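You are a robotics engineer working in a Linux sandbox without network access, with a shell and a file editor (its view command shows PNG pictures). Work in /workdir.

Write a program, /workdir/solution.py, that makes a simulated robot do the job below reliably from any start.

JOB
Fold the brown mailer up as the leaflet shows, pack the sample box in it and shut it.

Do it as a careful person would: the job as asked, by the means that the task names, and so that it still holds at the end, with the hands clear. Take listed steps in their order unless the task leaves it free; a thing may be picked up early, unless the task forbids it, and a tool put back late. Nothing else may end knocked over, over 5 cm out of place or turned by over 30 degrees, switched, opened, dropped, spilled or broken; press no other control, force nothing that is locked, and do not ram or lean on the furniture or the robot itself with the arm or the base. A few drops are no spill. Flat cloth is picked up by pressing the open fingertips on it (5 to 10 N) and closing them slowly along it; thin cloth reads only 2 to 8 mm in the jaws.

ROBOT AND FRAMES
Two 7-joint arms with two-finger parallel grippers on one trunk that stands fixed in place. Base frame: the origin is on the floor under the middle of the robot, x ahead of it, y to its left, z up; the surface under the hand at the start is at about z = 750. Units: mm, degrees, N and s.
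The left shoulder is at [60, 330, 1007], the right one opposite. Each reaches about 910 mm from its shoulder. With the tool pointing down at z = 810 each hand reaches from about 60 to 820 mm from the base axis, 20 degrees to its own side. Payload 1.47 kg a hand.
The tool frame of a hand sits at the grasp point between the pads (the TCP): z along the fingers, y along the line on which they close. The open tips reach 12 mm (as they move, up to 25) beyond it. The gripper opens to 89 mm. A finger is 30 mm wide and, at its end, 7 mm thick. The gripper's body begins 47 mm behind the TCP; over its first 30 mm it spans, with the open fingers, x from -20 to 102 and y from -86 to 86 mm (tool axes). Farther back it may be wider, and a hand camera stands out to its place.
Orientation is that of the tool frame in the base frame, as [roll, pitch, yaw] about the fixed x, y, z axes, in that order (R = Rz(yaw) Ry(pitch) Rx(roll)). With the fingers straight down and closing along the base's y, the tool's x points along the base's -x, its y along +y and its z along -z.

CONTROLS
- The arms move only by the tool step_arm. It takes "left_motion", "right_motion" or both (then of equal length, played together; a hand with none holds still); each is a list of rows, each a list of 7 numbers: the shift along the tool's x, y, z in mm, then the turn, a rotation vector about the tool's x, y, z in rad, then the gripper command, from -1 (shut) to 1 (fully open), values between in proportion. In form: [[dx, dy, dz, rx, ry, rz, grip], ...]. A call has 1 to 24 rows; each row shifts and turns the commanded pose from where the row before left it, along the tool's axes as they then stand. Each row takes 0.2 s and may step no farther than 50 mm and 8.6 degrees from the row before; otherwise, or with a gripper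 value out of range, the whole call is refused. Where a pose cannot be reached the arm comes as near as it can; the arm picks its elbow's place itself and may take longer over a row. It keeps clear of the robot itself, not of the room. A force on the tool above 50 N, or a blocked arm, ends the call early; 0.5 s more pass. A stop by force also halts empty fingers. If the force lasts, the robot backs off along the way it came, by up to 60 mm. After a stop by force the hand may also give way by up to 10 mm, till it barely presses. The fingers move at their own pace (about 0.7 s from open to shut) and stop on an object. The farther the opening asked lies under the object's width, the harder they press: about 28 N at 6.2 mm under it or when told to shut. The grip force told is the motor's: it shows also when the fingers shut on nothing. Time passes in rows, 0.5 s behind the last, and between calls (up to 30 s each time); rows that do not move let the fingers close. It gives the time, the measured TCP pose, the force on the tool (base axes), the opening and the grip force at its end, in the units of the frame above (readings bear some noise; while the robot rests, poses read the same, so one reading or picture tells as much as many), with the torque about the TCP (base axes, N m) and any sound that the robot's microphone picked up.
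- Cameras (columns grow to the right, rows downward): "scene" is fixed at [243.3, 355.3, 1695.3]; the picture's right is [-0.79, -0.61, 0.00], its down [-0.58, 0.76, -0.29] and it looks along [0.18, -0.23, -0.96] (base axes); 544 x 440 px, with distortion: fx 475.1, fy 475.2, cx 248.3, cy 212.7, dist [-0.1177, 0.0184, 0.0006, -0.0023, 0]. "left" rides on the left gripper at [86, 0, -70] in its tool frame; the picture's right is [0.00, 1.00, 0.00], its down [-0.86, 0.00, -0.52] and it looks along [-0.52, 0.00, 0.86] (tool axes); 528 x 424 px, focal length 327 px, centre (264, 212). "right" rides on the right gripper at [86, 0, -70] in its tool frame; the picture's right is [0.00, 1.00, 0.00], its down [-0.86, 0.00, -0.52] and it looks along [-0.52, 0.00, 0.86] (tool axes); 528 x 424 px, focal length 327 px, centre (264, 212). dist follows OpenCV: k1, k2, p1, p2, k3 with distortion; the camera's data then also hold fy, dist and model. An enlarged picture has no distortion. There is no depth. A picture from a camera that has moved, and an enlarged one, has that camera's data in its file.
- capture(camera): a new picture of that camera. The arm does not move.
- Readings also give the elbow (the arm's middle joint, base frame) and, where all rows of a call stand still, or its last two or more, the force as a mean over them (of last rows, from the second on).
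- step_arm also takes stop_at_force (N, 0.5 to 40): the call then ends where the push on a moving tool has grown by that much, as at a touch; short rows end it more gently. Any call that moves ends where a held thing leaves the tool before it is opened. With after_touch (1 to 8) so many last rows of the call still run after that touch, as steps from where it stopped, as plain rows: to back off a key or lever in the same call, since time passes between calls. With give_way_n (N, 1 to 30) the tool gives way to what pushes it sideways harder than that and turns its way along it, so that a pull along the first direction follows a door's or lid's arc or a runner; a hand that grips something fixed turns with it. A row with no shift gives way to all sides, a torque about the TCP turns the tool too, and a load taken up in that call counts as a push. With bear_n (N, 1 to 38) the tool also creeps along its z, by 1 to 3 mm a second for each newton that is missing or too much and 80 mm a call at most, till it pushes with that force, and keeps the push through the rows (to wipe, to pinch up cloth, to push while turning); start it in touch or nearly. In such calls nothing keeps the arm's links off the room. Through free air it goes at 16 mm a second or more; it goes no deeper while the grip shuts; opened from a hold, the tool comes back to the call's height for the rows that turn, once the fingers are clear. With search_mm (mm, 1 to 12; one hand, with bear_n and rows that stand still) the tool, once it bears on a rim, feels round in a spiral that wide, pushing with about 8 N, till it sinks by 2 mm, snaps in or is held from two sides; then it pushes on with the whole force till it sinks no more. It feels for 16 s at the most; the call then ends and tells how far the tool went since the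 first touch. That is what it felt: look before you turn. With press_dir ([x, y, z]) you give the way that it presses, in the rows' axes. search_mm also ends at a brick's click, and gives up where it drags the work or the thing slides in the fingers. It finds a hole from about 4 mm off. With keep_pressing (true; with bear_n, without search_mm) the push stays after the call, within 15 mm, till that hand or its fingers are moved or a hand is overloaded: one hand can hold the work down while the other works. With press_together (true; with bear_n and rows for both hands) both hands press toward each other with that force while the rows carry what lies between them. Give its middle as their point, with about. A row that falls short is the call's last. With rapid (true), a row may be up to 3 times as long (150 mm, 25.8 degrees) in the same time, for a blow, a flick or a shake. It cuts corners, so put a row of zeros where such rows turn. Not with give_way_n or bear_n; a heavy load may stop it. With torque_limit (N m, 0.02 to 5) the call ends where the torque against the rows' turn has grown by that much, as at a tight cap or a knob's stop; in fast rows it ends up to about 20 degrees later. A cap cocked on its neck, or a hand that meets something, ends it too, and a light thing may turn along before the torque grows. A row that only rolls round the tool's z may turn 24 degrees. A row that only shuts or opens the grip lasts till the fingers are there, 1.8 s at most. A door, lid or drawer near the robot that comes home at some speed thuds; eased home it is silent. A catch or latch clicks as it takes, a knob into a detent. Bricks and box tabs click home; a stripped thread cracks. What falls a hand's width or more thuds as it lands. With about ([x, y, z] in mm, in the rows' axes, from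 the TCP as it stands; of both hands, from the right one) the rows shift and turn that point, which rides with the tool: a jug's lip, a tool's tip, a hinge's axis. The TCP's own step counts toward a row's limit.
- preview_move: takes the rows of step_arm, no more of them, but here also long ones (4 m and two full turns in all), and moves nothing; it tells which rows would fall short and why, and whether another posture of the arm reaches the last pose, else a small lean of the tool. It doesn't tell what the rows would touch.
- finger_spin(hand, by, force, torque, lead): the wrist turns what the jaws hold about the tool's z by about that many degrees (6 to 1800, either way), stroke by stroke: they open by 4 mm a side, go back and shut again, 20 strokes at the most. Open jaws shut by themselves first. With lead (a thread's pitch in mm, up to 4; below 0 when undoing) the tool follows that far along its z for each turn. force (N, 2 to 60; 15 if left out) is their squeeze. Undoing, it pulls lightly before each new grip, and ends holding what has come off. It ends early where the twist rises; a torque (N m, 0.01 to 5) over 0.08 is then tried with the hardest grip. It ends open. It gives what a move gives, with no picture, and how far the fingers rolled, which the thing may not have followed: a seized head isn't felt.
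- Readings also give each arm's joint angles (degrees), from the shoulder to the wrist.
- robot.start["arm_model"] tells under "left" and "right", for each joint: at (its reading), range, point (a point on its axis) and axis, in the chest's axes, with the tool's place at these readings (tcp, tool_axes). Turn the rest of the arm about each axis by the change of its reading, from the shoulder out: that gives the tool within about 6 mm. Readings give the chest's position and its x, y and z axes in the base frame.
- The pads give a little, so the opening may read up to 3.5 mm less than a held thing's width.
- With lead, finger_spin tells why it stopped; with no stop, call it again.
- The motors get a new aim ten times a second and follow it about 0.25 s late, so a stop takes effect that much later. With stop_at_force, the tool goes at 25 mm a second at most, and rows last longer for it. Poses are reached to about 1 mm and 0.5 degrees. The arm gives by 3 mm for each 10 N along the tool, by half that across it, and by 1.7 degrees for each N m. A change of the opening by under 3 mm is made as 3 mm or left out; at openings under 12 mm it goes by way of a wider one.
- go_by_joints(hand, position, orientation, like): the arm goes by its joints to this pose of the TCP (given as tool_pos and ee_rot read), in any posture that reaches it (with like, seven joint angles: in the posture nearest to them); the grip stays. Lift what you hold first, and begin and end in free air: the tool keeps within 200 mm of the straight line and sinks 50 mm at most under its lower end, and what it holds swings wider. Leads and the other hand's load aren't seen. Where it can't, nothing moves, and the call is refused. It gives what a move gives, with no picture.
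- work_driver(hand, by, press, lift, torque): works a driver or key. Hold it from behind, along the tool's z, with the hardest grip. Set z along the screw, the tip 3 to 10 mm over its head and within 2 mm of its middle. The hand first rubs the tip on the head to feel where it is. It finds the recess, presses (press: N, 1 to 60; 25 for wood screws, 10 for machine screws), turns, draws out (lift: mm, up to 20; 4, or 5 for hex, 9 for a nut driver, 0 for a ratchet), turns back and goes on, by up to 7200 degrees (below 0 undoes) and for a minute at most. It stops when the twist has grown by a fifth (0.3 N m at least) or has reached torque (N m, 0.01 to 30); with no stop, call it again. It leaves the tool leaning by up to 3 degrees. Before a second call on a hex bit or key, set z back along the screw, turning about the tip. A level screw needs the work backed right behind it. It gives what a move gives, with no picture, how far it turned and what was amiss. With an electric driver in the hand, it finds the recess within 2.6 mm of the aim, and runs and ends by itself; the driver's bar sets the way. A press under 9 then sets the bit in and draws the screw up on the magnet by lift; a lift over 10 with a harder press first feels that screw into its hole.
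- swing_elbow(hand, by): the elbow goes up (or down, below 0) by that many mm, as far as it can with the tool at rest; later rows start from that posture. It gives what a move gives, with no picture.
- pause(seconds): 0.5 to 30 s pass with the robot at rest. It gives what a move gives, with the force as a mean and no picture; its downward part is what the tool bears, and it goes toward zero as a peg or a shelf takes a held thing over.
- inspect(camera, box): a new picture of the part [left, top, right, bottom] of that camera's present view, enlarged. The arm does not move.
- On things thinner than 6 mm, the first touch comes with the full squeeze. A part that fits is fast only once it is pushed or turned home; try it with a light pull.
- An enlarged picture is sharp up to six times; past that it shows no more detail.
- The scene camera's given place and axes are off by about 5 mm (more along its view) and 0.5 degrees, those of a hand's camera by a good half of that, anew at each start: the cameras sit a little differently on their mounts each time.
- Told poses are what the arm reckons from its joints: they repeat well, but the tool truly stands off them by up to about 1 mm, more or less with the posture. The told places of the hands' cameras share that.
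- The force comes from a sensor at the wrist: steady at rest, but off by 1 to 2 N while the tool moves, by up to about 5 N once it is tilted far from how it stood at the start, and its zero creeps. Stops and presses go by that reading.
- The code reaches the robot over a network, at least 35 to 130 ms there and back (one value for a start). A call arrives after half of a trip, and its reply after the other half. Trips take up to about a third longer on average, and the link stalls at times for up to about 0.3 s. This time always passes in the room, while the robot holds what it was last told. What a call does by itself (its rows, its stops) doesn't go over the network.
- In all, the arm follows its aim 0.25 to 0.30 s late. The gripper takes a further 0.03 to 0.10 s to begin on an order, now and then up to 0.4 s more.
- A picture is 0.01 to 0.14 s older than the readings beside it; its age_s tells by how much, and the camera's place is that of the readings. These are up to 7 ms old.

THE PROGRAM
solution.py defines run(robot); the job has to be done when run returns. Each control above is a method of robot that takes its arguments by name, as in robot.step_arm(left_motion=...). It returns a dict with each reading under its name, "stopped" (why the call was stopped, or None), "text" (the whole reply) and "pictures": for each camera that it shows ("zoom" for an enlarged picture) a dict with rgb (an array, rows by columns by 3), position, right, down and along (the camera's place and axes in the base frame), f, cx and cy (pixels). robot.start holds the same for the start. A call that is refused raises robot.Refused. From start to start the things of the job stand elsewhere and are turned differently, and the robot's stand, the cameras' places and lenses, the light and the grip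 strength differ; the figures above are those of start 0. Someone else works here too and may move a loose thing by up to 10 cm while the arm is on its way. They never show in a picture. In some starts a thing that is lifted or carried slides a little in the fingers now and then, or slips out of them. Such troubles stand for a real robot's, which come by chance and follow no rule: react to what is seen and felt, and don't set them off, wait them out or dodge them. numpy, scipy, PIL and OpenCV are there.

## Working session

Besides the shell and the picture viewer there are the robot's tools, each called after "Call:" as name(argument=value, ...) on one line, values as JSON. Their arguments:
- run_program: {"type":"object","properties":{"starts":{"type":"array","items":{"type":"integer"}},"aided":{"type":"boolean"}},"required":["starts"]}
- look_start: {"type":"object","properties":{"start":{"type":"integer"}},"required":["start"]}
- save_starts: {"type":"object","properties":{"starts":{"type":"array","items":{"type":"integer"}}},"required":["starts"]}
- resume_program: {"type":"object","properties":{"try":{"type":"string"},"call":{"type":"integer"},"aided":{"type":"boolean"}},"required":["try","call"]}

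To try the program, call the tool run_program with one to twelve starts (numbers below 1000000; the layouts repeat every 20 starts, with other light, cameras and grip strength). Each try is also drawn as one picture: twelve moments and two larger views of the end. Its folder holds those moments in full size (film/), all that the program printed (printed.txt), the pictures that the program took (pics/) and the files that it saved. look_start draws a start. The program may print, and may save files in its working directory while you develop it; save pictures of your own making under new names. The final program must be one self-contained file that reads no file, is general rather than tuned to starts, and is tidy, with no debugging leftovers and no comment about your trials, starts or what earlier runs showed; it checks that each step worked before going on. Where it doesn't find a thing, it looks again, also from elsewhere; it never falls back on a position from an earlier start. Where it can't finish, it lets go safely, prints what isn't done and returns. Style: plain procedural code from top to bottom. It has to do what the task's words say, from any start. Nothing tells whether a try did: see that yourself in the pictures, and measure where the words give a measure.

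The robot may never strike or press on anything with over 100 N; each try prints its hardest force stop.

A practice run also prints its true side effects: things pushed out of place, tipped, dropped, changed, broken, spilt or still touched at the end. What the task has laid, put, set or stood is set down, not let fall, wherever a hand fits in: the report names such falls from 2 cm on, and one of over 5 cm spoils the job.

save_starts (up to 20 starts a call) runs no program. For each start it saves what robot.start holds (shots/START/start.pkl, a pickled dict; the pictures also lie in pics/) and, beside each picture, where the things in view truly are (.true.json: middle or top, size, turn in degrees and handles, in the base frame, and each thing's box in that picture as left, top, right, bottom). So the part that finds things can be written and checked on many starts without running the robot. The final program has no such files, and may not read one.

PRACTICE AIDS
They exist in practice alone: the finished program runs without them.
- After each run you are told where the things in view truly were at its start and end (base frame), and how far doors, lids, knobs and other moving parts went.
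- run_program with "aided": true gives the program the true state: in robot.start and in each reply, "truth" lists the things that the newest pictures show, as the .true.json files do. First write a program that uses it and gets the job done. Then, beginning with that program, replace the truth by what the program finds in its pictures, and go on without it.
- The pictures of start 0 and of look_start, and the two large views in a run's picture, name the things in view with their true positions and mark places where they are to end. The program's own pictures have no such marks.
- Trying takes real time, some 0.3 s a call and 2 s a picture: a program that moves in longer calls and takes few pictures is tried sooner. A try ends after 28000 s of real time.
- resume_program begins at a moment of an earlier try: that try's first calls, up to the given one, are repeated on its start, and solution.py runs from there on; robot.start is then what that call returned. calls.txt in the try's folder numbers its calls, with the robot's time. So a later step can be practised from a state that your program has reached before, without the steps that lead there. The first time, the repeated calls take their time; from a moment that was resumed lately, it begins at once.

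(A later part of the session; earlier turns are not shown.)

View /workdir/pics/s0.png

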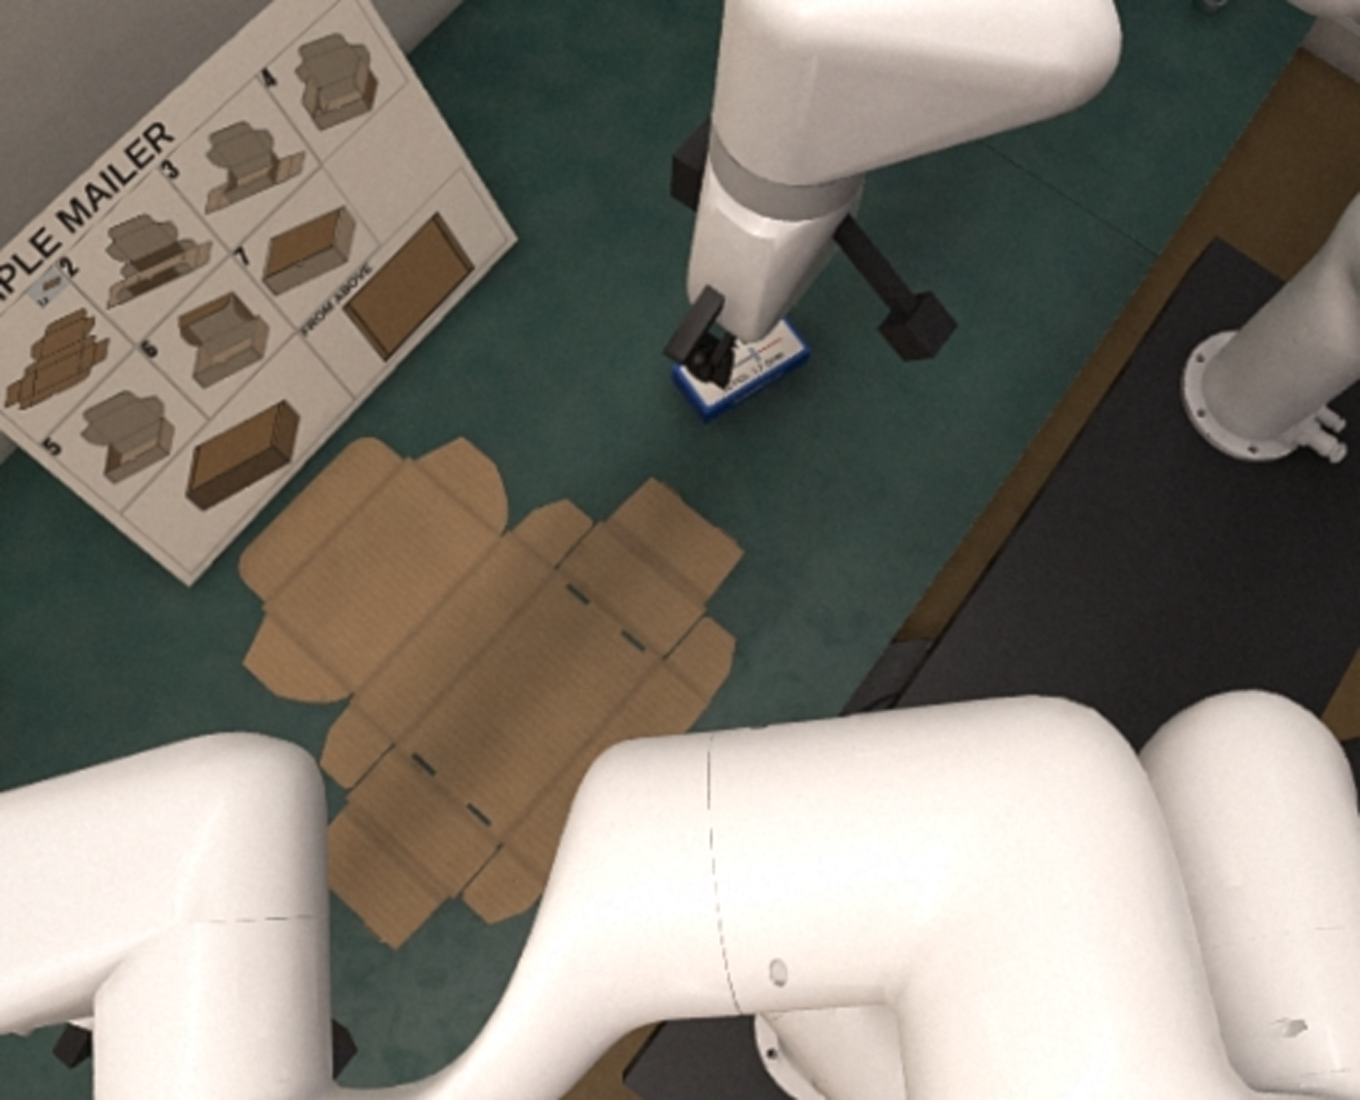

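View /workdir/pics/m0.png

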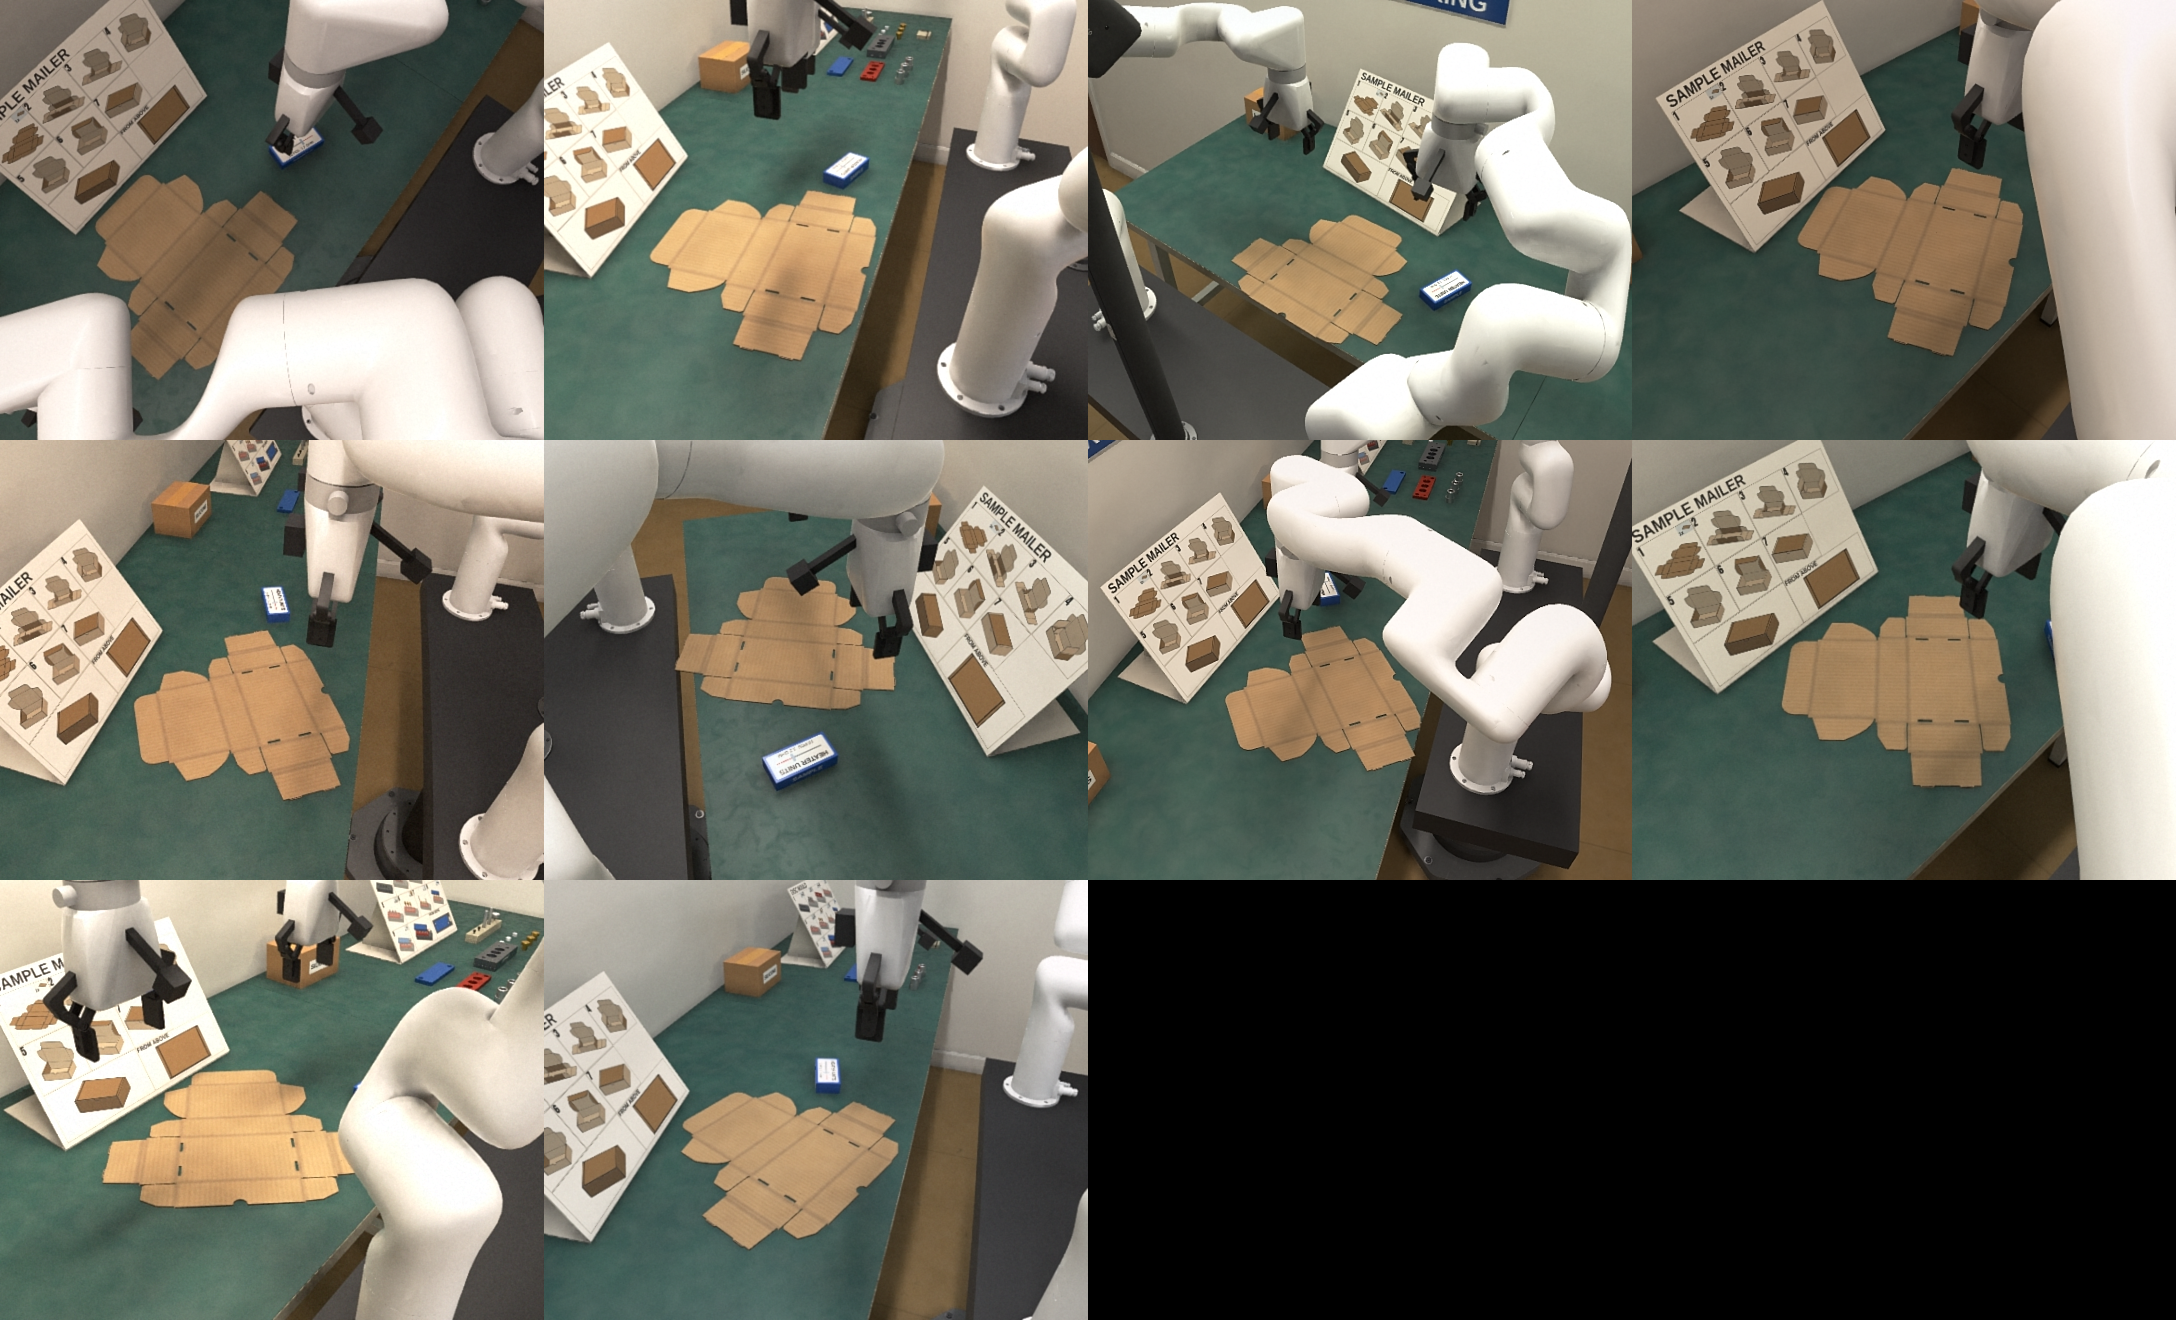

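View /workdir/pics/m1.png

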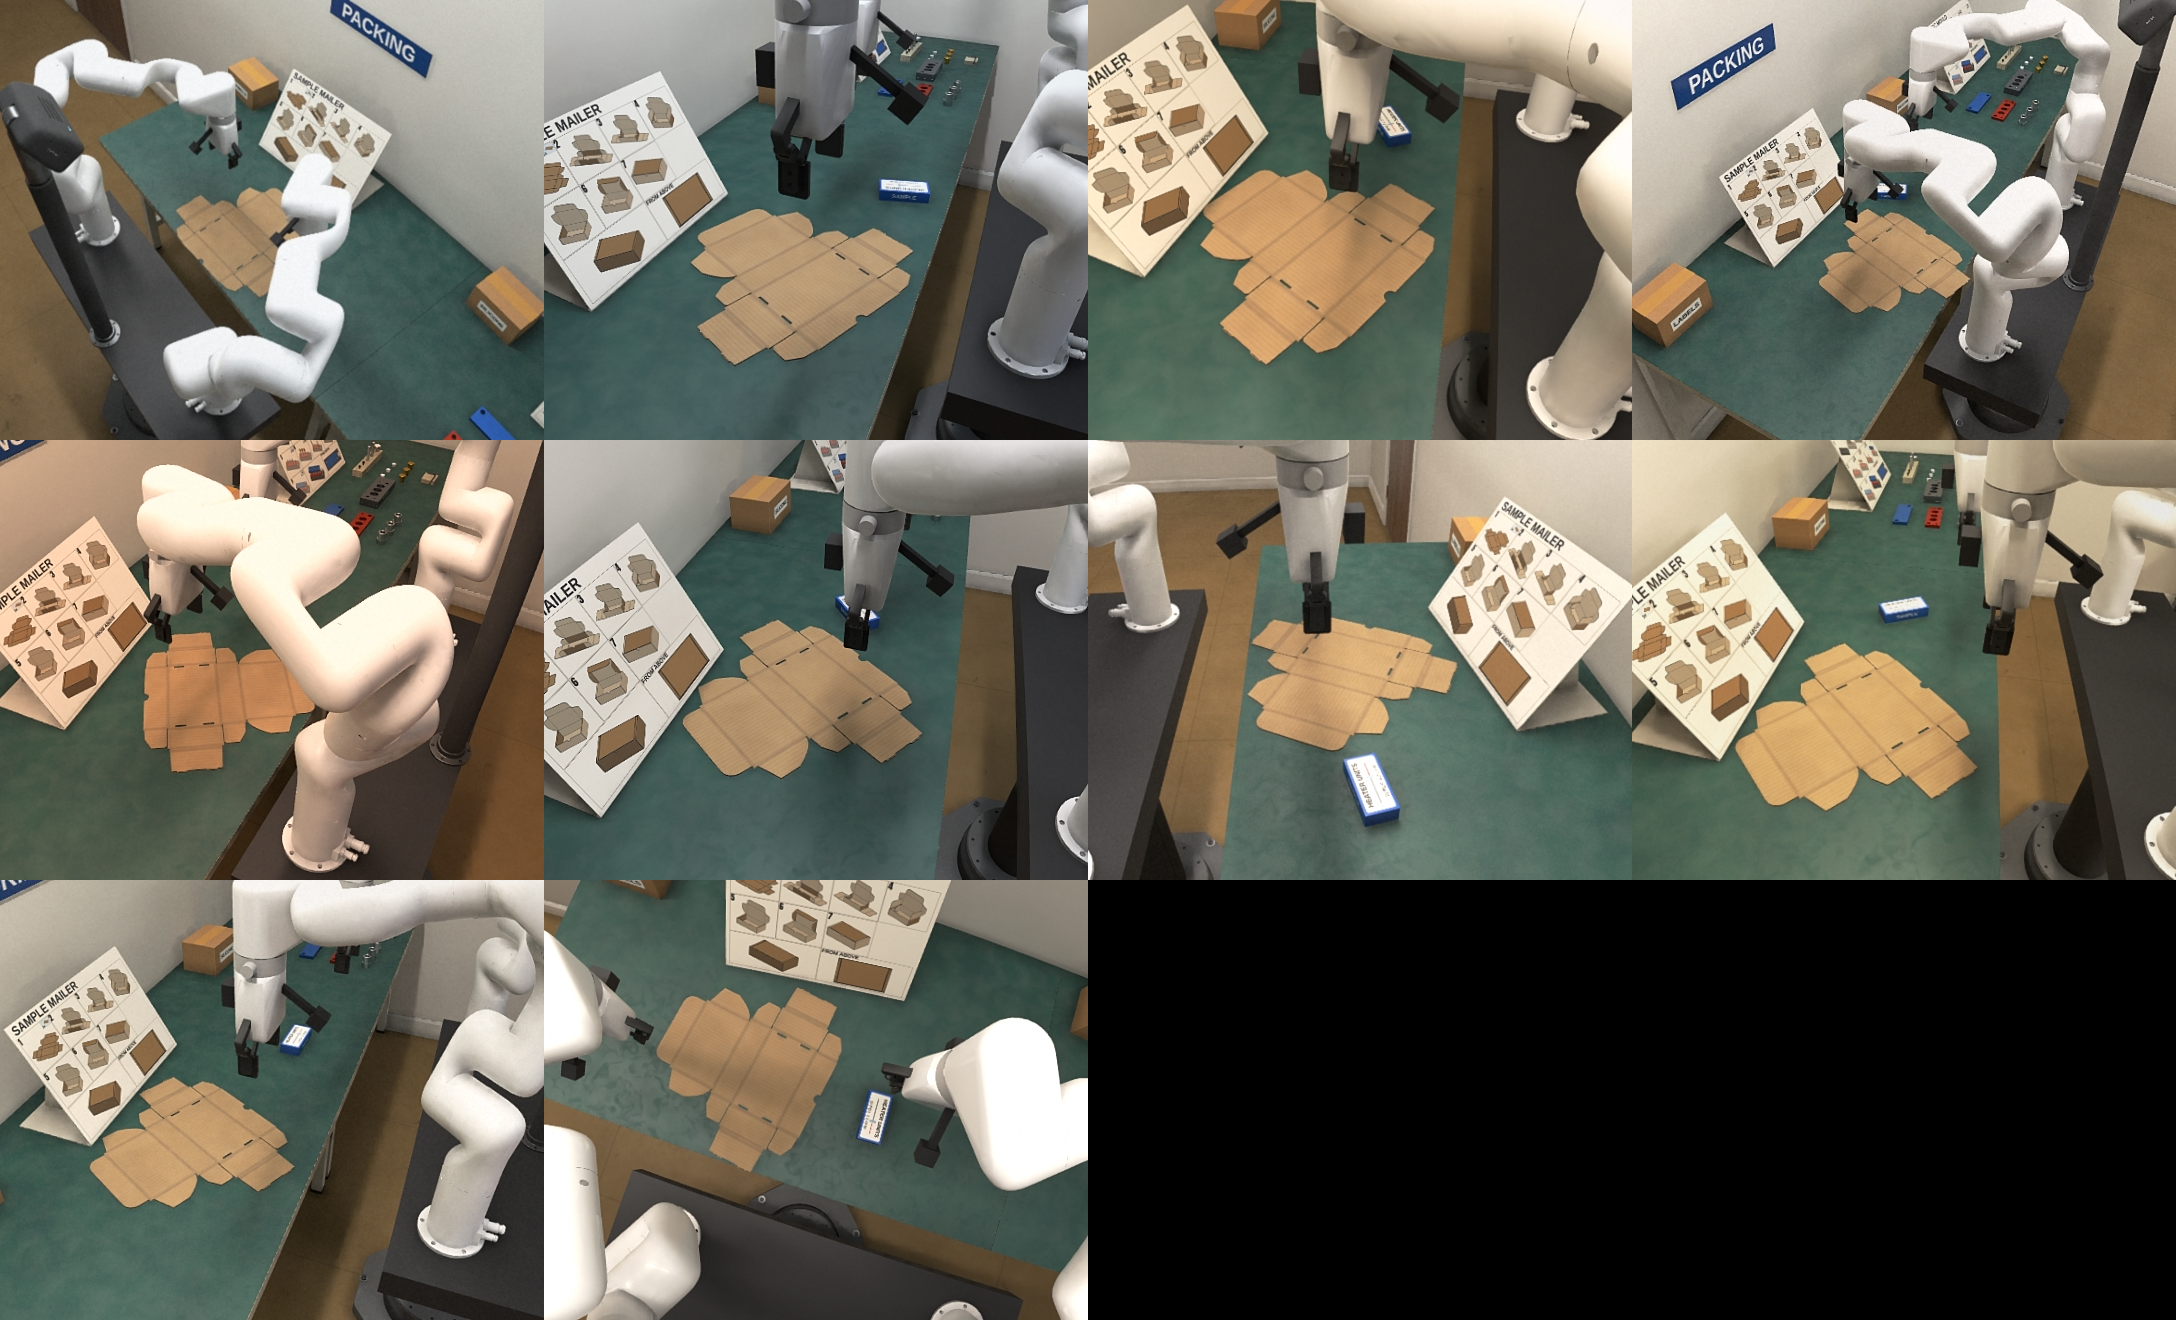

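```bash
cd /workdir; cat > tab.py <<'E'
import json,pickle,numpy as np
for i in range(20):
    T={}
    for c in ('scene','left','right'):
        for t in json.load(open(f'shots/{i}/pics/000_{c}.true.json'))['things']: T[t['name']]=t
    s=pickle.load(open(f'shots/{i}/start.pkl','rb'))
    m=T['brown mailer']; b=T.get('sample box')
    bw=T.get('brown mailer back wall')
    d=np.array(bw['centre'])-m['centre'] if bw else [0,0]
    print(i,m['centre'],m['size'],m['yaw'],'back dir %.0f'%np.degrees(np.arctan2(d[1],d[0])),'box',b and (b['centre'],b['size'],b['yaw']),s['left_tool_pos'],s['right_tool_pos'],s['chest position'], s['arm_model']['left']['point'][0], s['pictures']['scene']['position'])
    print('     ',[k for k in T if 'mailer' not in k])
al={}
for i in range(20):
    for c in ('scene','left','right'):
        for t in json.load(open(f'shots/{i}/pics/000_{c}.true.json'))['things']: al.setdefault(t['name'],[]).append((i,t))
for k,v in al.items(): print(k,len(v),v[0])
E
python3 tab.py | cut -c1-330
```

```text
0 [398.0, 281.0, 751.0] [196.0, 113.0, 3.0] -93.0 back dir -3 box ([438.0, -57.0, 763.0], [110.0, 52.0, 26.0], -109.0) [406.0, 495.8, 1042.4] [388.8, 44.6, 1073.5] [0.1, 0.0, 1007.0] [60.0, 330.0, 0.0] [ 243.3  355.3 1695.3]
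      ['sample box']
1 [370.0, 182.0, 751.0] [196.0, 113.0, 3.0] -87.0 back dir 3 box ([372.0, -116.0, 763.0], [110.0, 52.0, 26.0], 73.0) [375.6, 270.0, 1092.9] [460.9, -46.6, 989.8] [-0.1, 0.0, 1007.0] [60.0, 330.0, 0.0] [ 174.   815.9 1331.7]
      ['sample box']
2 [349.0, 30.0, 751.0] [196.0, 113.0, 3.0] -91.0 back dir -1 box ([508.0, -224.0, 763.0], [110.0, 52.0, 26.0], 160.0) [439.1, 147.2, 1055.1] [398.8, -234.8, 1092.2] [0.2, 0.0, 1007.0] [60.0, 330.0, 0.0] [-340.5 -548.6 1716.8]
      ['sample box']
3 [466.0, 36.0, 751.0] [196.0, 113.0, 3.0] -64.0 back dir 26 box ([401.0, -293.0, 763.0], [110.0, 52.0, 26.0], -13.0) [373.2, 118.8, 1085.3] [492.1, -296.0, 1034.4] [-0.0, -0.2, 1007.1] [60.0, 330.0, 0.0] [ 119.   570.7 1457.8]
      ['sample box']
4 [469.0, 116.0, 751.0] [196.0, 113.0, 3.0] -60.0 back dir 30 box ([531.0, -179.0, 763.0], [110.0, 52.0, 26.0], 111.0) [388.1, 252.1, 1091.4] [435.5, -155.2, 989.3] [0.2, -0.1, 1006.9] [60.0, 330.0, 0.0] [ 365.3  719.5 1450.3]
      ['sample box']
5 [377.0, 111.0, 751.0] [196.0, 113.0, 3.0] -19.0 back dir 71 box ([356.0, -122.0, 763.0], [110.0, 52.0, 26.0], -164.0) [411.6, 212.1, 1037.7] [449.3, -110.1, 1032.8] [-0.0, -0.1, 1007.2] [60.0, 330.0, 0.0] [ 267.2 -531.8 1434.9]
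      ['sample box']
6 [360.0, 218.0, 751.0] [196.0, 113.0, 3.0] -51.0 back dir 39 box ([530.0, -97.0, 763.0], [110.0, 52.0, 26.0], -57.0) [424.3, 323.8, 1029.1] [462.6, -6.0, 1017.4] [-0.1, 0.0, 1007.0] [60.0, 330.0, 0.0] [ 128.1 1041.2 1662.7]
      ['sample box']
7 [503.0, 19.0, 751.0] [196.0, 113.0, 3.0] -44.0 back dir 45 box ([392.0, -195.0, 763.0], [110.0, 52.0, 26.0], -42.0) [381.1, 90.2, 1081.3] [414.8, -205.7, 1035.6] [0.0, -0.0, 1006.9] [60.0, 330.0, 0.0] [ 115.6  530.1 1501.2]
      ['sample box']
8 [426.0, 170.0, 751.0] [196.0, 113.0, 3.0] -138.0 back dir -47 box ([314.0, -115.0, 763.0], [110.0, 52.0, 26.0], -4.0) [434.8, 350.7, 1046.5] [459.5, -60.0, 998.5] [-0.0, -0.0, 1006.9] [60.0, 330.0, 0.0] [ -52.5  703.2 1343.6]
      ['sample box']
9 [459.0, 78.0, 751.0] [196.0, 113.0, 3.0] -111.0 back dir -20 box ([510.0, -204.0, 763.0], [110.0, 52.0, 26.0], 107.0) [356.7, 161.6, 1088.3] [424.5, -184.1, 1010.7] [0.0, 0.1, 1007.1] [60.0, 330.0, 0.0] [ 274.2  716.7 1333.7]
      ['sample box']
10 [356.0, 41.0, 751.0] [196.0, 113.0, 3.0] -87.0 back dir 3 box ([395.0, -272.0, 763.0], [110.0, 52.0, 26.0], -69.0) [432.6, 164.6, 998.1] [393.5, -242.1, 1056.1] [-0.1, 0.1, 1007.0] [60.0, 330.0, 0.0] [-215.9 -810.  2212.3]
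      ['sample box']
11 [417.0, 338.0, 751.0] [196.0, 113.0, 3.0] -115.0 back dir -25 box ([350.0, -27.0, 763.0], [110.0, 52.0, 26.0], 16.0) [356.3, 523.7, 1092.7] [461.8, 34.4, 1028.5] [0.2, -0.2, 1006.8] [60.0, 330.0, 0.0] [ 180.7  966.9 1343. ]
      ['sample box']
12 [429.0, 166.0, 751.0] [196.0, 113.0, 3.0] -119.0 back dir -30 box ([399.0, -214.0, 763.0], [110.0, 52.0, 26.0], 121.0) [396.3, 239.2, 1040.3] [454.1, -88.1, 1012.2] [-0.0, 0.0, 1007.0] [60.0, 330.0, 0.0] [ 313.2  701.  1406.5]
      ['sample box']
13 [385.0, 144.0, 751.0] [196.0, 113.0, 3.0] -17.0 back dir 73 box ([545.0, -68.0, 763.0], [110.0, 52.0, 26.0], -155.0) [428.0, 306.1, 1023.8] [456.2, -77.4, 1048.9] [0.0, -0.0, 1006.9] [60.0, 330.0, 0.0] [-130.2 1235.6 1927.8]
      ['sample box']
14 [452.0, 137.0, 751.0] [196.0, 113.0, 3.0] 125.0 back dir -145 box ([297.0, -151.0, 763.0], [110.0, 52.0, 26.0], -169.0) [406.0, 222.2, 1043.8] [441.0, -138.8, 1056.6] [-0.0, 0.2, 1006.9] [60.0, 330.0, 0.0] [ -89.6  865.6 1689.4]
      ['sample box']
15 [548.0, 136.0, 751.0] [196.0, 113.0, 3.0] -35.0 back dir 56 box ([529.0, -91.0, 763.0], [110.0, 52.0, 26.0], -50.0) [464.7, 262.8, 1006.9] [454.4, -89.5, 1014.4] [-0.0, -0.0, 1006.9] [60.0, 330.0, 0.0] [ 386.3  840.  1439.7]
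      ['sample box']
16 [513.0, 147.0, 751.0] [196.0, 113.0, 3.0] 154.0 back dir -117 box ([508.0, -210.0, 763.0], [110.0, 52.0, 26.0], 102.0) [417.3, 199.9, 1090.0] [434.7, -158.3, 1055.0] [-0.1, -0.1, 1006.9] [60.0, 330.0, 0.0] [ 434.6 -682.4 1361.1]
      ['sample box']
17 [570.0, 117.0, 751.0] [196.0, 113.0, 3.0] -44.0 back dir 45 box ([571.0, -208.0, 763.0], [110.0, 52.0, 26.0], -152.0) [401.2, 230.6, 1051.5] [443.8, -130.7, 1016.2] [0.1, 0.1, 1007.0] [60.0, 330.0, 0.0] [ 461.5  720.5 1384.9]
      ['sample box']
18 [593.0, 237.0, 751.0] [196.0, 113.0, 3.0] -26.0 back dir 64 box ([523.0, -159.0, 763.0], [110.0, 52.0, 26.0], -91.0) [426.9, 380.1, 1081.8] [387.7, -55.4, 1065.2] [0.1, -0.0, 1007.1] [60.0, 330.0, 0.0] [ 162.7 1097.3 1594.7]
      ['sample box']
19 [460.0, 231.0, 751.0] [196.0, 113.0, 3.0] -9.0 back dir 81 box ([445.0, -5.0, 763.0], [110.0, 52.0, 26.0], -178.0) [419.9, 484.8, 1025.7] [462.5, -19.0, 1086.1] [0.2, 0.1, 1006.9] [60.0, 330.0, 0.0] [ 316.9  147.7 1743.4]
      ['sample box']
brown mailer 60 (0, {'name': 'brown mailer', 'centre': [398.0, 281.0, 751.0], 'size': [196.0, 113.0, 3.0], 'yaw': -93.0, 'tilt': 0, 'foot_top_z': [750.0, 753.0], 'box': [157, 227, 265, 338]})
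sample box 60 (0, {'name': 'sample box', 'centre': [438.0, -57.0, 763.0], 'size': [110.0, 52.0, 26.0], 'yaw': -109.0, 'tilt': 0, 'foot_top_z': [750.0, 776.0], 'box': [268, 127, 325, 170]})
brown mailer inside 60 (0, {'name': 'brown mailer inside', 'top': [402.0, 281.0, 753.0], 'size': [152.0, 86.0], 'yaw': -93.0})
brown mailer left inner wall 48 (0, {'name': 'brown mailer left inner wall', 'centre': [408.0, 465.0, 751.0], 'handles': [[409.0, 483.0, 751.0]], 'moves': 'turns', 'axis': [1.0, -0.05, 0.0], 'pivot': [407.0, 439.0, 751.0], 'now': 0.0, 'shut_open': [90.0, 0.0], 'box': [131, 323, 177, 380]})
brown mailer left wall top 54 (0, {'name': 'brown mailer left wall top', 'centre': [407.0, 436.0, 751.0], 'moves': 'turns', 'axis': [1.0, -0.05, 0.0], 'pivot': [406.0, 432.0, 751.0], 'now': 0.0, 'shut_open': [90.0, 0.0], 'box': [137, 321, 180, 361]})
brown mailer left outer wall 57 (0, {'name': 'brown mailer left outer wall', 'centre': [405.0, 406.0, 751.0], 'moves': 'turns', 'axis': [1.0, -0.05, 0.0], 'pivot': [404.0, 379.0, 751.0], 'now': -0.0, 'shut_open': [90.0, 0.0], 'box': [138, 299, 199, 360]})
brown mailer left front ear 45 (0, {'name': 'brown mailer left front ear', 'centre': [323.0, 405.0, 751.0], 'handles': [[328.0, 424.0, 751.0]], 'moves': 'turns', 'axis': [1.0, -0.05, 0.0], 'pivot': [320.0, 380.0, 751.0], 'now': -0.0, 'shut_open': [90.0, 0.0], 'box': [185, 338, 219, 369]})
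brown mailer left back ear 51 (0, {'name': 'brown mailer left back ear', 'centre': [486.0, 396.0, 751.0], 'handles': [[483.0, 416.0, 751.0]], 'moves': 'turns', 'axis': [1.0, -0.05, 0.0], 'pivot': [487.0, 371.0, 751.0], 'now': 0.0, 'shut_open': [90.0, 0.0], 'box': [128, 281, 158, 316]})
brown mailer right inner wall 48 (0, {'name': 'brown mailer right inner wall', 'centre': [389.0, 97.0, 751.0], 'handles': [[388.0, 79.0, 751.0]], 'moves': 'turns', 'axis': [-1.0, 0.05, 0.0], 'pivot': [390.0, 123.0, 751.0], 'now': 0.0, 'shut_open': [90.0, 0.0], 'box': [244, 191, 298, 239]})
brown mailer right wall top 51 (0, {'name': 'brown mailer right wall top', 'centre': [390.0, 126.0, 751.0], 'moves': 'turns', 'axis': [-1.0, 0.05, 0.0], 'pivot': [390.0, 130.0, 751.0], 'now': 0.0, 'shut_open': [90.0, 0.0], 'box': [242, 208, 283, 242]})
brown mailer right outer wall 48 (0, {'name': 'brown mailer right outer wall', 'centre': [392.0, 156.0, 751.0], 'moves': 'turns', 'axis': [-1.0, 0.05, 0.0], 'pivot': [393.0, 183.0, 751.0], 'now': -0.0, 'shut_open': [90.0, 0.0], 'box': [224, 208, 283, 262]})
brown mailer right back ear 51 (0, {'name': 'brown mailer right back ear', 'centre': [474.0, 157.0, 751.0], 'handles': [[469.0, 138.0, 751.0]], 'moves': 'turns', 'axis': [-1.0, 0.05, 0.0], 'pivot': [477.0, 182.0, 751.0], 'now': 0.0, 'shut_open': [90.0, 0.0], 'box': [205, 199, 237, 227]})
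brown mailer right front ear 45 (0, {'name': 'brown mailer right front ear', 'centre': [310.0, 166.0, 751.0], 'handles': [[313.0, 146.0, 751.0]], 'moves': 'turns', 'axis': [-1.0, 0.05, 0.0], 'pivot': [310.0, 191.0, 751.0], 'now': -0.0, 'shut_open': [90.0, 0.0], 'box': [266, 247, 294, 280]})
brown mailer left lid wing 45 (0, {'name': 'brown mailer left lid wing', 'centre': [570.0, 378.0, 751.0], 'handles': [[583.0, 394.0, 751.0]], 'moves': 'turns', 'axis': [1.0, -0.05, 0.0], 'pivot': [566.0, 359.0, 751.0], 'now': 0.0, 'shut_open': [90.0, 0.0], 'box': [97, 246, 141, 281]})
brown mailer front wall 54 (0, {'name': 'brown mailer front wall', 'centre': [316.0, 286.0, 751.0], 'moves': 'turns', 'axis': [0.05, 1.0, 0.0], 'pivot': [342.0, 284.0, 751.0], 'now': 0.0, 'shut_open': [90.0, 0.0], 'box': [201, 264, 285, 353]})
brown mailer back wall 60 (0, {'name': 'brown mailer back wall', 'centre': [481.0, 277.0, 751.0], 'moves': 'turns', 'axis': [-0.05, -1.0, 0.0], 'pivot': [455.0, 278.0, 751.0], 'now': -0.0, 'shut_open': [90.0, 0.0], 'box': [140, 212, 223, 299]})
brown mailer right lid wing 33 (1, {'name': 'brown mailer right lid wing', 'centre': [541.0, 85.0, 751.0], 'handles': [[554.0, 69.0, 751.0]], 'moves': 'turns', 'axis': [-1.0, -0.05, 0.0], 'pivot': [537.0, 104.0, 751.0], 'now': 0.0, 'shut_open': [90.0, 0.0], 'box': [169, 200, 217, 219]})
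brown mailer lid 48 (1, {'name': 'brown mailer lid', 'centre': [534.0, 191.0, 751.0], 'moves': 'turns', 'axis': [0.05, -1.0, 0.0], 'pivot': [480.0, 188.0, 751.0], 'now': -0.0, 'shut_open': [90.0, 0.0], 'box': [124, 210, 217, 281]})
brown mailer tuck flap 33 (2, {'name': 'brown mailer tuck flap', 'centre': [591.0, 27.0, 751.0], 'handles': [[606.0, 27.0, 751.0]], 'moves': 'turns', 'axis': [-0.01, -1.0, 0.0], 'pivot': [568.0, 28.0, 751.0], 'now': -0.0, 'shut_open': [90.0, 0.0], 'box': [253, 215, 313, 248]})
```

```bash
cd /workdir; cat > solution.py <<'E'
import numpy as np, os, sys, time
def run(robot):
    print(os.getcwd(), os.listdir('.'), sys.version, __file__ if '__file__' in globals() else None)
    print(os.path.exists('/workdir/tab.py'))
    print([a for a in dir(robot) if not a.startswith('_')])
    r=robot.inspect(camera='scene',box=[10,0,270,260]); print(r['text'])
    r=robot.inspect(camera='scene',box=[30,60,160,190])
    r=robot.inspect(camera='scene',box=[110,20,240,150])
    r=robot.inspect(camera='scene',box=[110,90,260,240])
    r=robot.inspect(camera='scene',box=[150,150,410,370])
    print({k:v for k,v in r['pictures']['zoom'].items() if k!='rgb'}, r['pictures']['zoom']['rgb'].shape)
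    print(r.keys())
    print(r.get('truth'))
E
```

```text
(no output)
```

Call:
run_program(starts=[3], aided=true)

```text
start 3: the program ran to its end; ended at 1 s after 5 calls; force stops 0; side effects: none; picture: runs/002_start3/film.png
truly, at the start (base frame, mm): brown mailer middle [466.0, 36.0, 751.0], turned -64.0 degrees; sample box middle [401.0, -293.0, 763.0], turned -13.0 degrees; brown mailer inside top [469.0, 37.0, 753.0], turned -64.0 degrees; brown mailer right inner wall middle [545.0, -130.0, 751.0], turned to 0.0 degrees (shut 90.0, open 0.0); brown mailer left front ear middle [340.0, 108.0, 751.0], turned to -0.0 degrees (shut 90.0, open 0.0); brown mailer left outer wall middle [411.0, 148.0, 751.0], turned to -0.0 degrees (shut 90.0, open 0.0); brown mailer left wall top middle [398.0, 175.0, 751.0], turned to 0.0 degrees (shut 90.0, open 0.0); brown mailer right front ear middle [444.0, -107.0, 751.0], turned to -0.0 degrees (shut 90.0, open 0.0); brown mailer right wall top middle [533.0, -104.0, 751.0], turned to 0.0 degrees (shut 90.0, open 0.0); brown mailer left inner wall middle [386.0, 202.0, 751.0], turned to 0.0 degrees (shut 90.0, open 0.0); brown mailer front wall middle [391.0, 0.0, 751.0], turned to 0.0 degrees (shut 90.0, open 0.0); brown mailer left back ear middle [487.0, 179.0, 751.0], turned to 0.0 degrees (shut 90.0, open 0.0); brown mailer right outer wall middle [520.0, -77.0, 751.0], turned to -0.0 degrees (shut 90.0, open 0.0); brown mailer back wall middle [541.0, 72.0, 751.0], turned to -0.0 degrees (shut 90.0, open 0.0); brown mailer left lid wing middle [569.0, 203.0, 751.0], turned to 0.0 degrees (shut 90.0, open 0.0); brown mailer right back ear middle [591.0, -37.0, 751.0], turned to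 0.0 degrees (shut 90.0, open 0.0)
truly, at the end (base frame, mm): brown mailer middle [466.0, 36.0, 751.0], turned -64.0 degrees; sample box middle [401.0, -293.0, 763.0], turned -13.0 degrees; brown mailer inside top [469.0, 37.0, 753.0], turned -64.0 degrees; brown mailer right inner wall middle [545.0, -130.0, 751.0], turned to 0.0 degrees (shut 90.0, open 0.0); brown mailer left front ear middle [340.0, 108.0, 751.0], turned to -0.0 degrees (shut 90.0, open 0.0); brown mailer left outer wall middle [411.0, 148.0, 751.0], turned to -0.0 degrees (shut 90.0, open 0.0); brown mailer left wall top middle [398.0, 175.0, 751.0], turned to 0.0 degrees (shut 90.0, open 0.0); brown mailer right front ear middle [444.0, -107.0, 751.0], turned to -0.0 degrees (shut 90.0, open 0.0); brown mailer left inner wall middle [386.0, 202.0, 751.0], turned to 0.0 degrees (shut 90.0, open 0.0); brown mailer right wall top middle [533.0, -104.0, 751.0], turned to 0.0 degrees (shut 90.0, open 0.0); brown mailer front wall middle [391.0, 0.0, 751.0], turned to 0.0 degrees (shut 90.0, open 0.0); brown mailer left back ear middle [487.0, 179.0, 751.0], turned to 0.0 degrees (shut 90.0, open 0.0); brown mailer right outer wall middle [520.0, -77.0, 751.0], turned to -0.0 degrees (shut 90.0, open 0.0); brown mailer back wall middle [541.0, 72.0, 751.0], turned to -0.0 degrees (shut 90.0, open 0.0); brown mailer left lid wing middle [569.0, 203.0, 751.0], turned to 0.0 degrees (shut 90.0, open 0.0); brown mailer right back ear middle [591.0, -37.0, 751.0], turned to 0.0 degrees (shut 90.0, open 0.0)
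truly, parts that move: brown mailer right inner wall turns from 90 (shut) to 0 (open) degrees: 0 at the start, 0 to 0 on the way, 0 at the end; brown mailer left front ear turns from 90 (shut) to 0 (open) degrees: -0 at the start, -0 to -0 on the way, -0 at the end; brown mailer left outer wall turns from 90 (shut) to 0 (open) degrees: -0 at the start, -0 to -0 on the way, -0 at the end; brown mailer left wall top turns from 90 (shut) to 0 (open) degrees: 0 at the start, 0 to 0 on the way, 0 at the end; brown mailer right front ear turns from 90 (shut) to 0 (open) degrees: -0 at the start, -0 to -0 on the way, -0 at the end; brown mailer right wall top turns from 90 (shut) to 0 (open) degrees: 0 at the start, 0 to 0 on the way, 0 at the end; brown mailer left inner wall turns from 90 (shut) to 0 (open) degrees: 0 at the start, 0 to 0 on the way, 0 at the end; brown mailer front wall turns from 90 (shut) to 0 (open) degrees: 0 at the start, 0 to 0 on the way, 0 at the end
_open': [90.0, 0.0]}, {'name': 'brown mailer left front ear', 'centre': [340.0, 108.0, 751.0], 'handles': [[335.0, 128.0, 751.0]], 'moves': 'turns', 'axis': [0.9, 0.43, 0.0], 'pivot': [349.0, 85.0, 751.0], 'now': -0.0, 'shut_open': [90.0, 0.0]}, {'name': 'brown mailer left outer wall', 'centre': [411.0, 148.0, 751.0], 'moves': 'turns', 'axis': [0.9, 0.43, 0.0], 'pivot': [423.0, 124.0, 751.0], 'now': -0.0, 'shut_open': [90.0, 0.0]}, {'name': 'brown mailer left wall top', 'centre': [398.0, 175.0, 751.0], 'moves': 'turns', 'axis': [0.9, 0.43, 0.0], 'pivot': [400.0, 172.0, 751.0], 'now': 0.0, 'shut_open': [90.0, 0.0]}, {'name': 'brown mailer right front ear', 'centre': [444.0, -107.0, 751.0], 'handles': [[456.0, -124.0, 751.0]], 'moves': 'turns', 'axis': [-0.9, -0.43, 0.0], 'pivot': [431.0, -86.0, 751.0], 'now':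 -0.0, 'shut_open': [90.0, 0.0]}, {'name': 'brown mailer left inner wall', 'centre': [386.0, 202.0, 751.0], 'handles': [[378.0, 218.0, 751.0]], 'moves': 'turns', 'axis': [0.9, 0.43, 0.0], 'pivot': [397.0, 178.0, 751.0], 'now': 0.0, 'shut_open': [90.0, 0.0]}, {'name': 'brown mailer right wall top', 'centre': [533.0, -104.0, 751.0], 'moves': 'turns', 'axis': [-0.9, -0.43, 0.0], 'pivot': [531.0, -101.0, 751.0], 'now': 0.0, 'shut_open': [90.0, 0.0]}, {'name': 'brown mailer front wall', 'centre': [391.0, 0.0, 751.0], 'moves': 'turns', 'axis': [-0.43, 0.9, 0.0], 'pivot': [415.0, 11.0, 751.0], 'now': 0.0, 'shut_open': [90.0, 0.0]}, {'name': 'brown mailer left back ear', 'centre': [487.0, 179.0, 751.0], 'handles': [[475.0, 195.0, 751.0]], 'moves': 'turns', 'axis': [0.9, 0.43, 0.0], 'pivot': [500.0, 158.0, 751.0], 'now': 0.0, 'shut_open': [90.0, 0.0]}, {'name': 'brown mailer right outer wall', 'centre': [520.0, -77.0, 751.0], 'moves': 'turns', 'axis': [-0.9, -0.43, 0.0], 'pivot': [508.0, -53.0, 751.0], 'now': -0.0, 'shut_open': [90.0, 0.0]}, {'name': 'brown mailer back wall', 'centre': [541.0, 72.0, 751.0], 'moves': 'turns', 'axis': [0.43, -0.9, 0.0], 'pivot': [516.0, 60.0, 751.0], 'now': -0.0, 'shut_open': [90.0, 0.0]}, {'name': 'brown mailer left lid wing', 'centre': [569.0, 203.0, 751.0], 'handles': [[573.0, 224.0, 751.0]], 'moves': 'turns', 'axis': [0.9, 0.43, 0.0], 'pivot': [575.0, 185.0, 751.0], 'now': 0.0, 'shut_open': [90.0, 0.0]}, {'name': 'brown mailer right back ear', 'centre': [591.0, -37.0, 751.0], 'handles': [[596.0, -56.0, 751.0]], 'moves': 'turns', 'axis': [-0.9, -0.43, 0.0], 'pivot': [582.0, -14.0, 751.0], 'now': 0.0, 'shut_open': [90.0, 0.0]}]
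```

```bash
cd /workdir; ls -R runs/002_start3 | head -50; cut -c1-700 runs/002_start3/printed.txt; cat runs/002_start3/calls.txt
```

```text
runs/002_start3:
calls.txt
film
film.png
pics
printed.txt
solution.py

runs/002_start3/film:
00_0s.png
01_0s.png
02_0s.png
03_0s.png
04_0s.png
05_0s.png
06_1s.png
07_1s.png
08_1s.png
09_1s.png
10_1s.png
11_1s.png

runs/002_start3/pics:
000_left.json
000_left.png
000_right.json
000_right.png
000_scene.json
000_scene.png
001_zoom.json
001_zoom.png
002_zoom.json
002_zoom.png
003_zoom.json
003_zoom.png
004_zoom.json
004_zoom.png
005_zoom.json
005_zoom.png
/workdir/runs/002_start3 ['.link', 'solution.py', 'printed.txt', 'pics'] 3.13.15 (main, Aug  5 2026, 12:25:43) [GCC 15.3.0] solution.py
True
['Refused', 'start']
1.64 times; it has an f, cx and cy of its own
{'position': array([ 119. ,  570.7, 1457.8]), 'right': array([-0.7167, -0.6974,  0.    ]), 'down': array([-0.4931,  0.5068, -0.7071]), 'along': array([ 0.4932, -0.5068, -0.7071]), 'f': 1075.4, 'cx': 206.9, 'cy': 125.2, 'age_s': 0.086} (442, 544, 3)
dict_keys(['stopped', 'text', '1.97 times; it has an f, cx and cy of its own', 'truth', 'pictures'])
[{'name': 'brown mailer', 'centre': [466.0, 36.0, 751.0], 'size': [196.0, 113.0, 3.0], 'yaw': -64.0, 'tilt': 0, 'foot_top_z': [750.0, 753.0]}, {'name': 'sample box', 'centre': [401.0, -293.0, 763.0], 'size': [110.0, 52.0, 26.0], 'yaw': -13.0, 'tilt': 0, 'foot_top_z': [750.0, 776.0]}, {'name': 'brown mailer inside', 'top': [469.0, 37.0, 753.0], 'size': [152.0, 86.0], 'yaw': -64.0}, {'name': 'brown mailer right inner wall', 'centre': [545.0, -130.0, 751.0], 'handles': [[553.0, -147.0, 751.0]], 'moves': 'turns', 'axis': [-0.9, -0.43, 0.0], 'pivot': [534.0, -107.0, 751.0], 'now': 0.0, 'shut_open': [90.0, 0.0]}, {'name': 'brown mailer left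 front ear', 'centre': [340.0, 108.0, 751.0], 'handles': [
1 0.1 s inspect
2 0.2 s inspect
3 0.4 s inspect
4 0.5 s inspect
5 0.7 s inspect
```

```bash
cd /workdir; python3 -c "
import cv2,numpy as np
ims=[cv2.imread(f'runs/002_start3/pics/00{i}_zoom.png') for i in range(1,6)]
print([i.shape for i in ims])
a=[cv2.resize(i,(816,660),interpolation=cv2.INTER_CUBIC) for i in ims]
cv2.imwrite('pics/a.png',np.vstack([np.hstack(a[:2]),np.hstack(a[2:4])]))
cv2.imwrite('pics/b.png',cv2.resize(ims[4],None,fx=2,fy=2,interpolation=cv2.INTER_CUBIC))
"
```

```text
[(442, 544, 3), (442, 544, 3), (442, 544, 3), (442, 544, 3), (442, 544, 3)]
```

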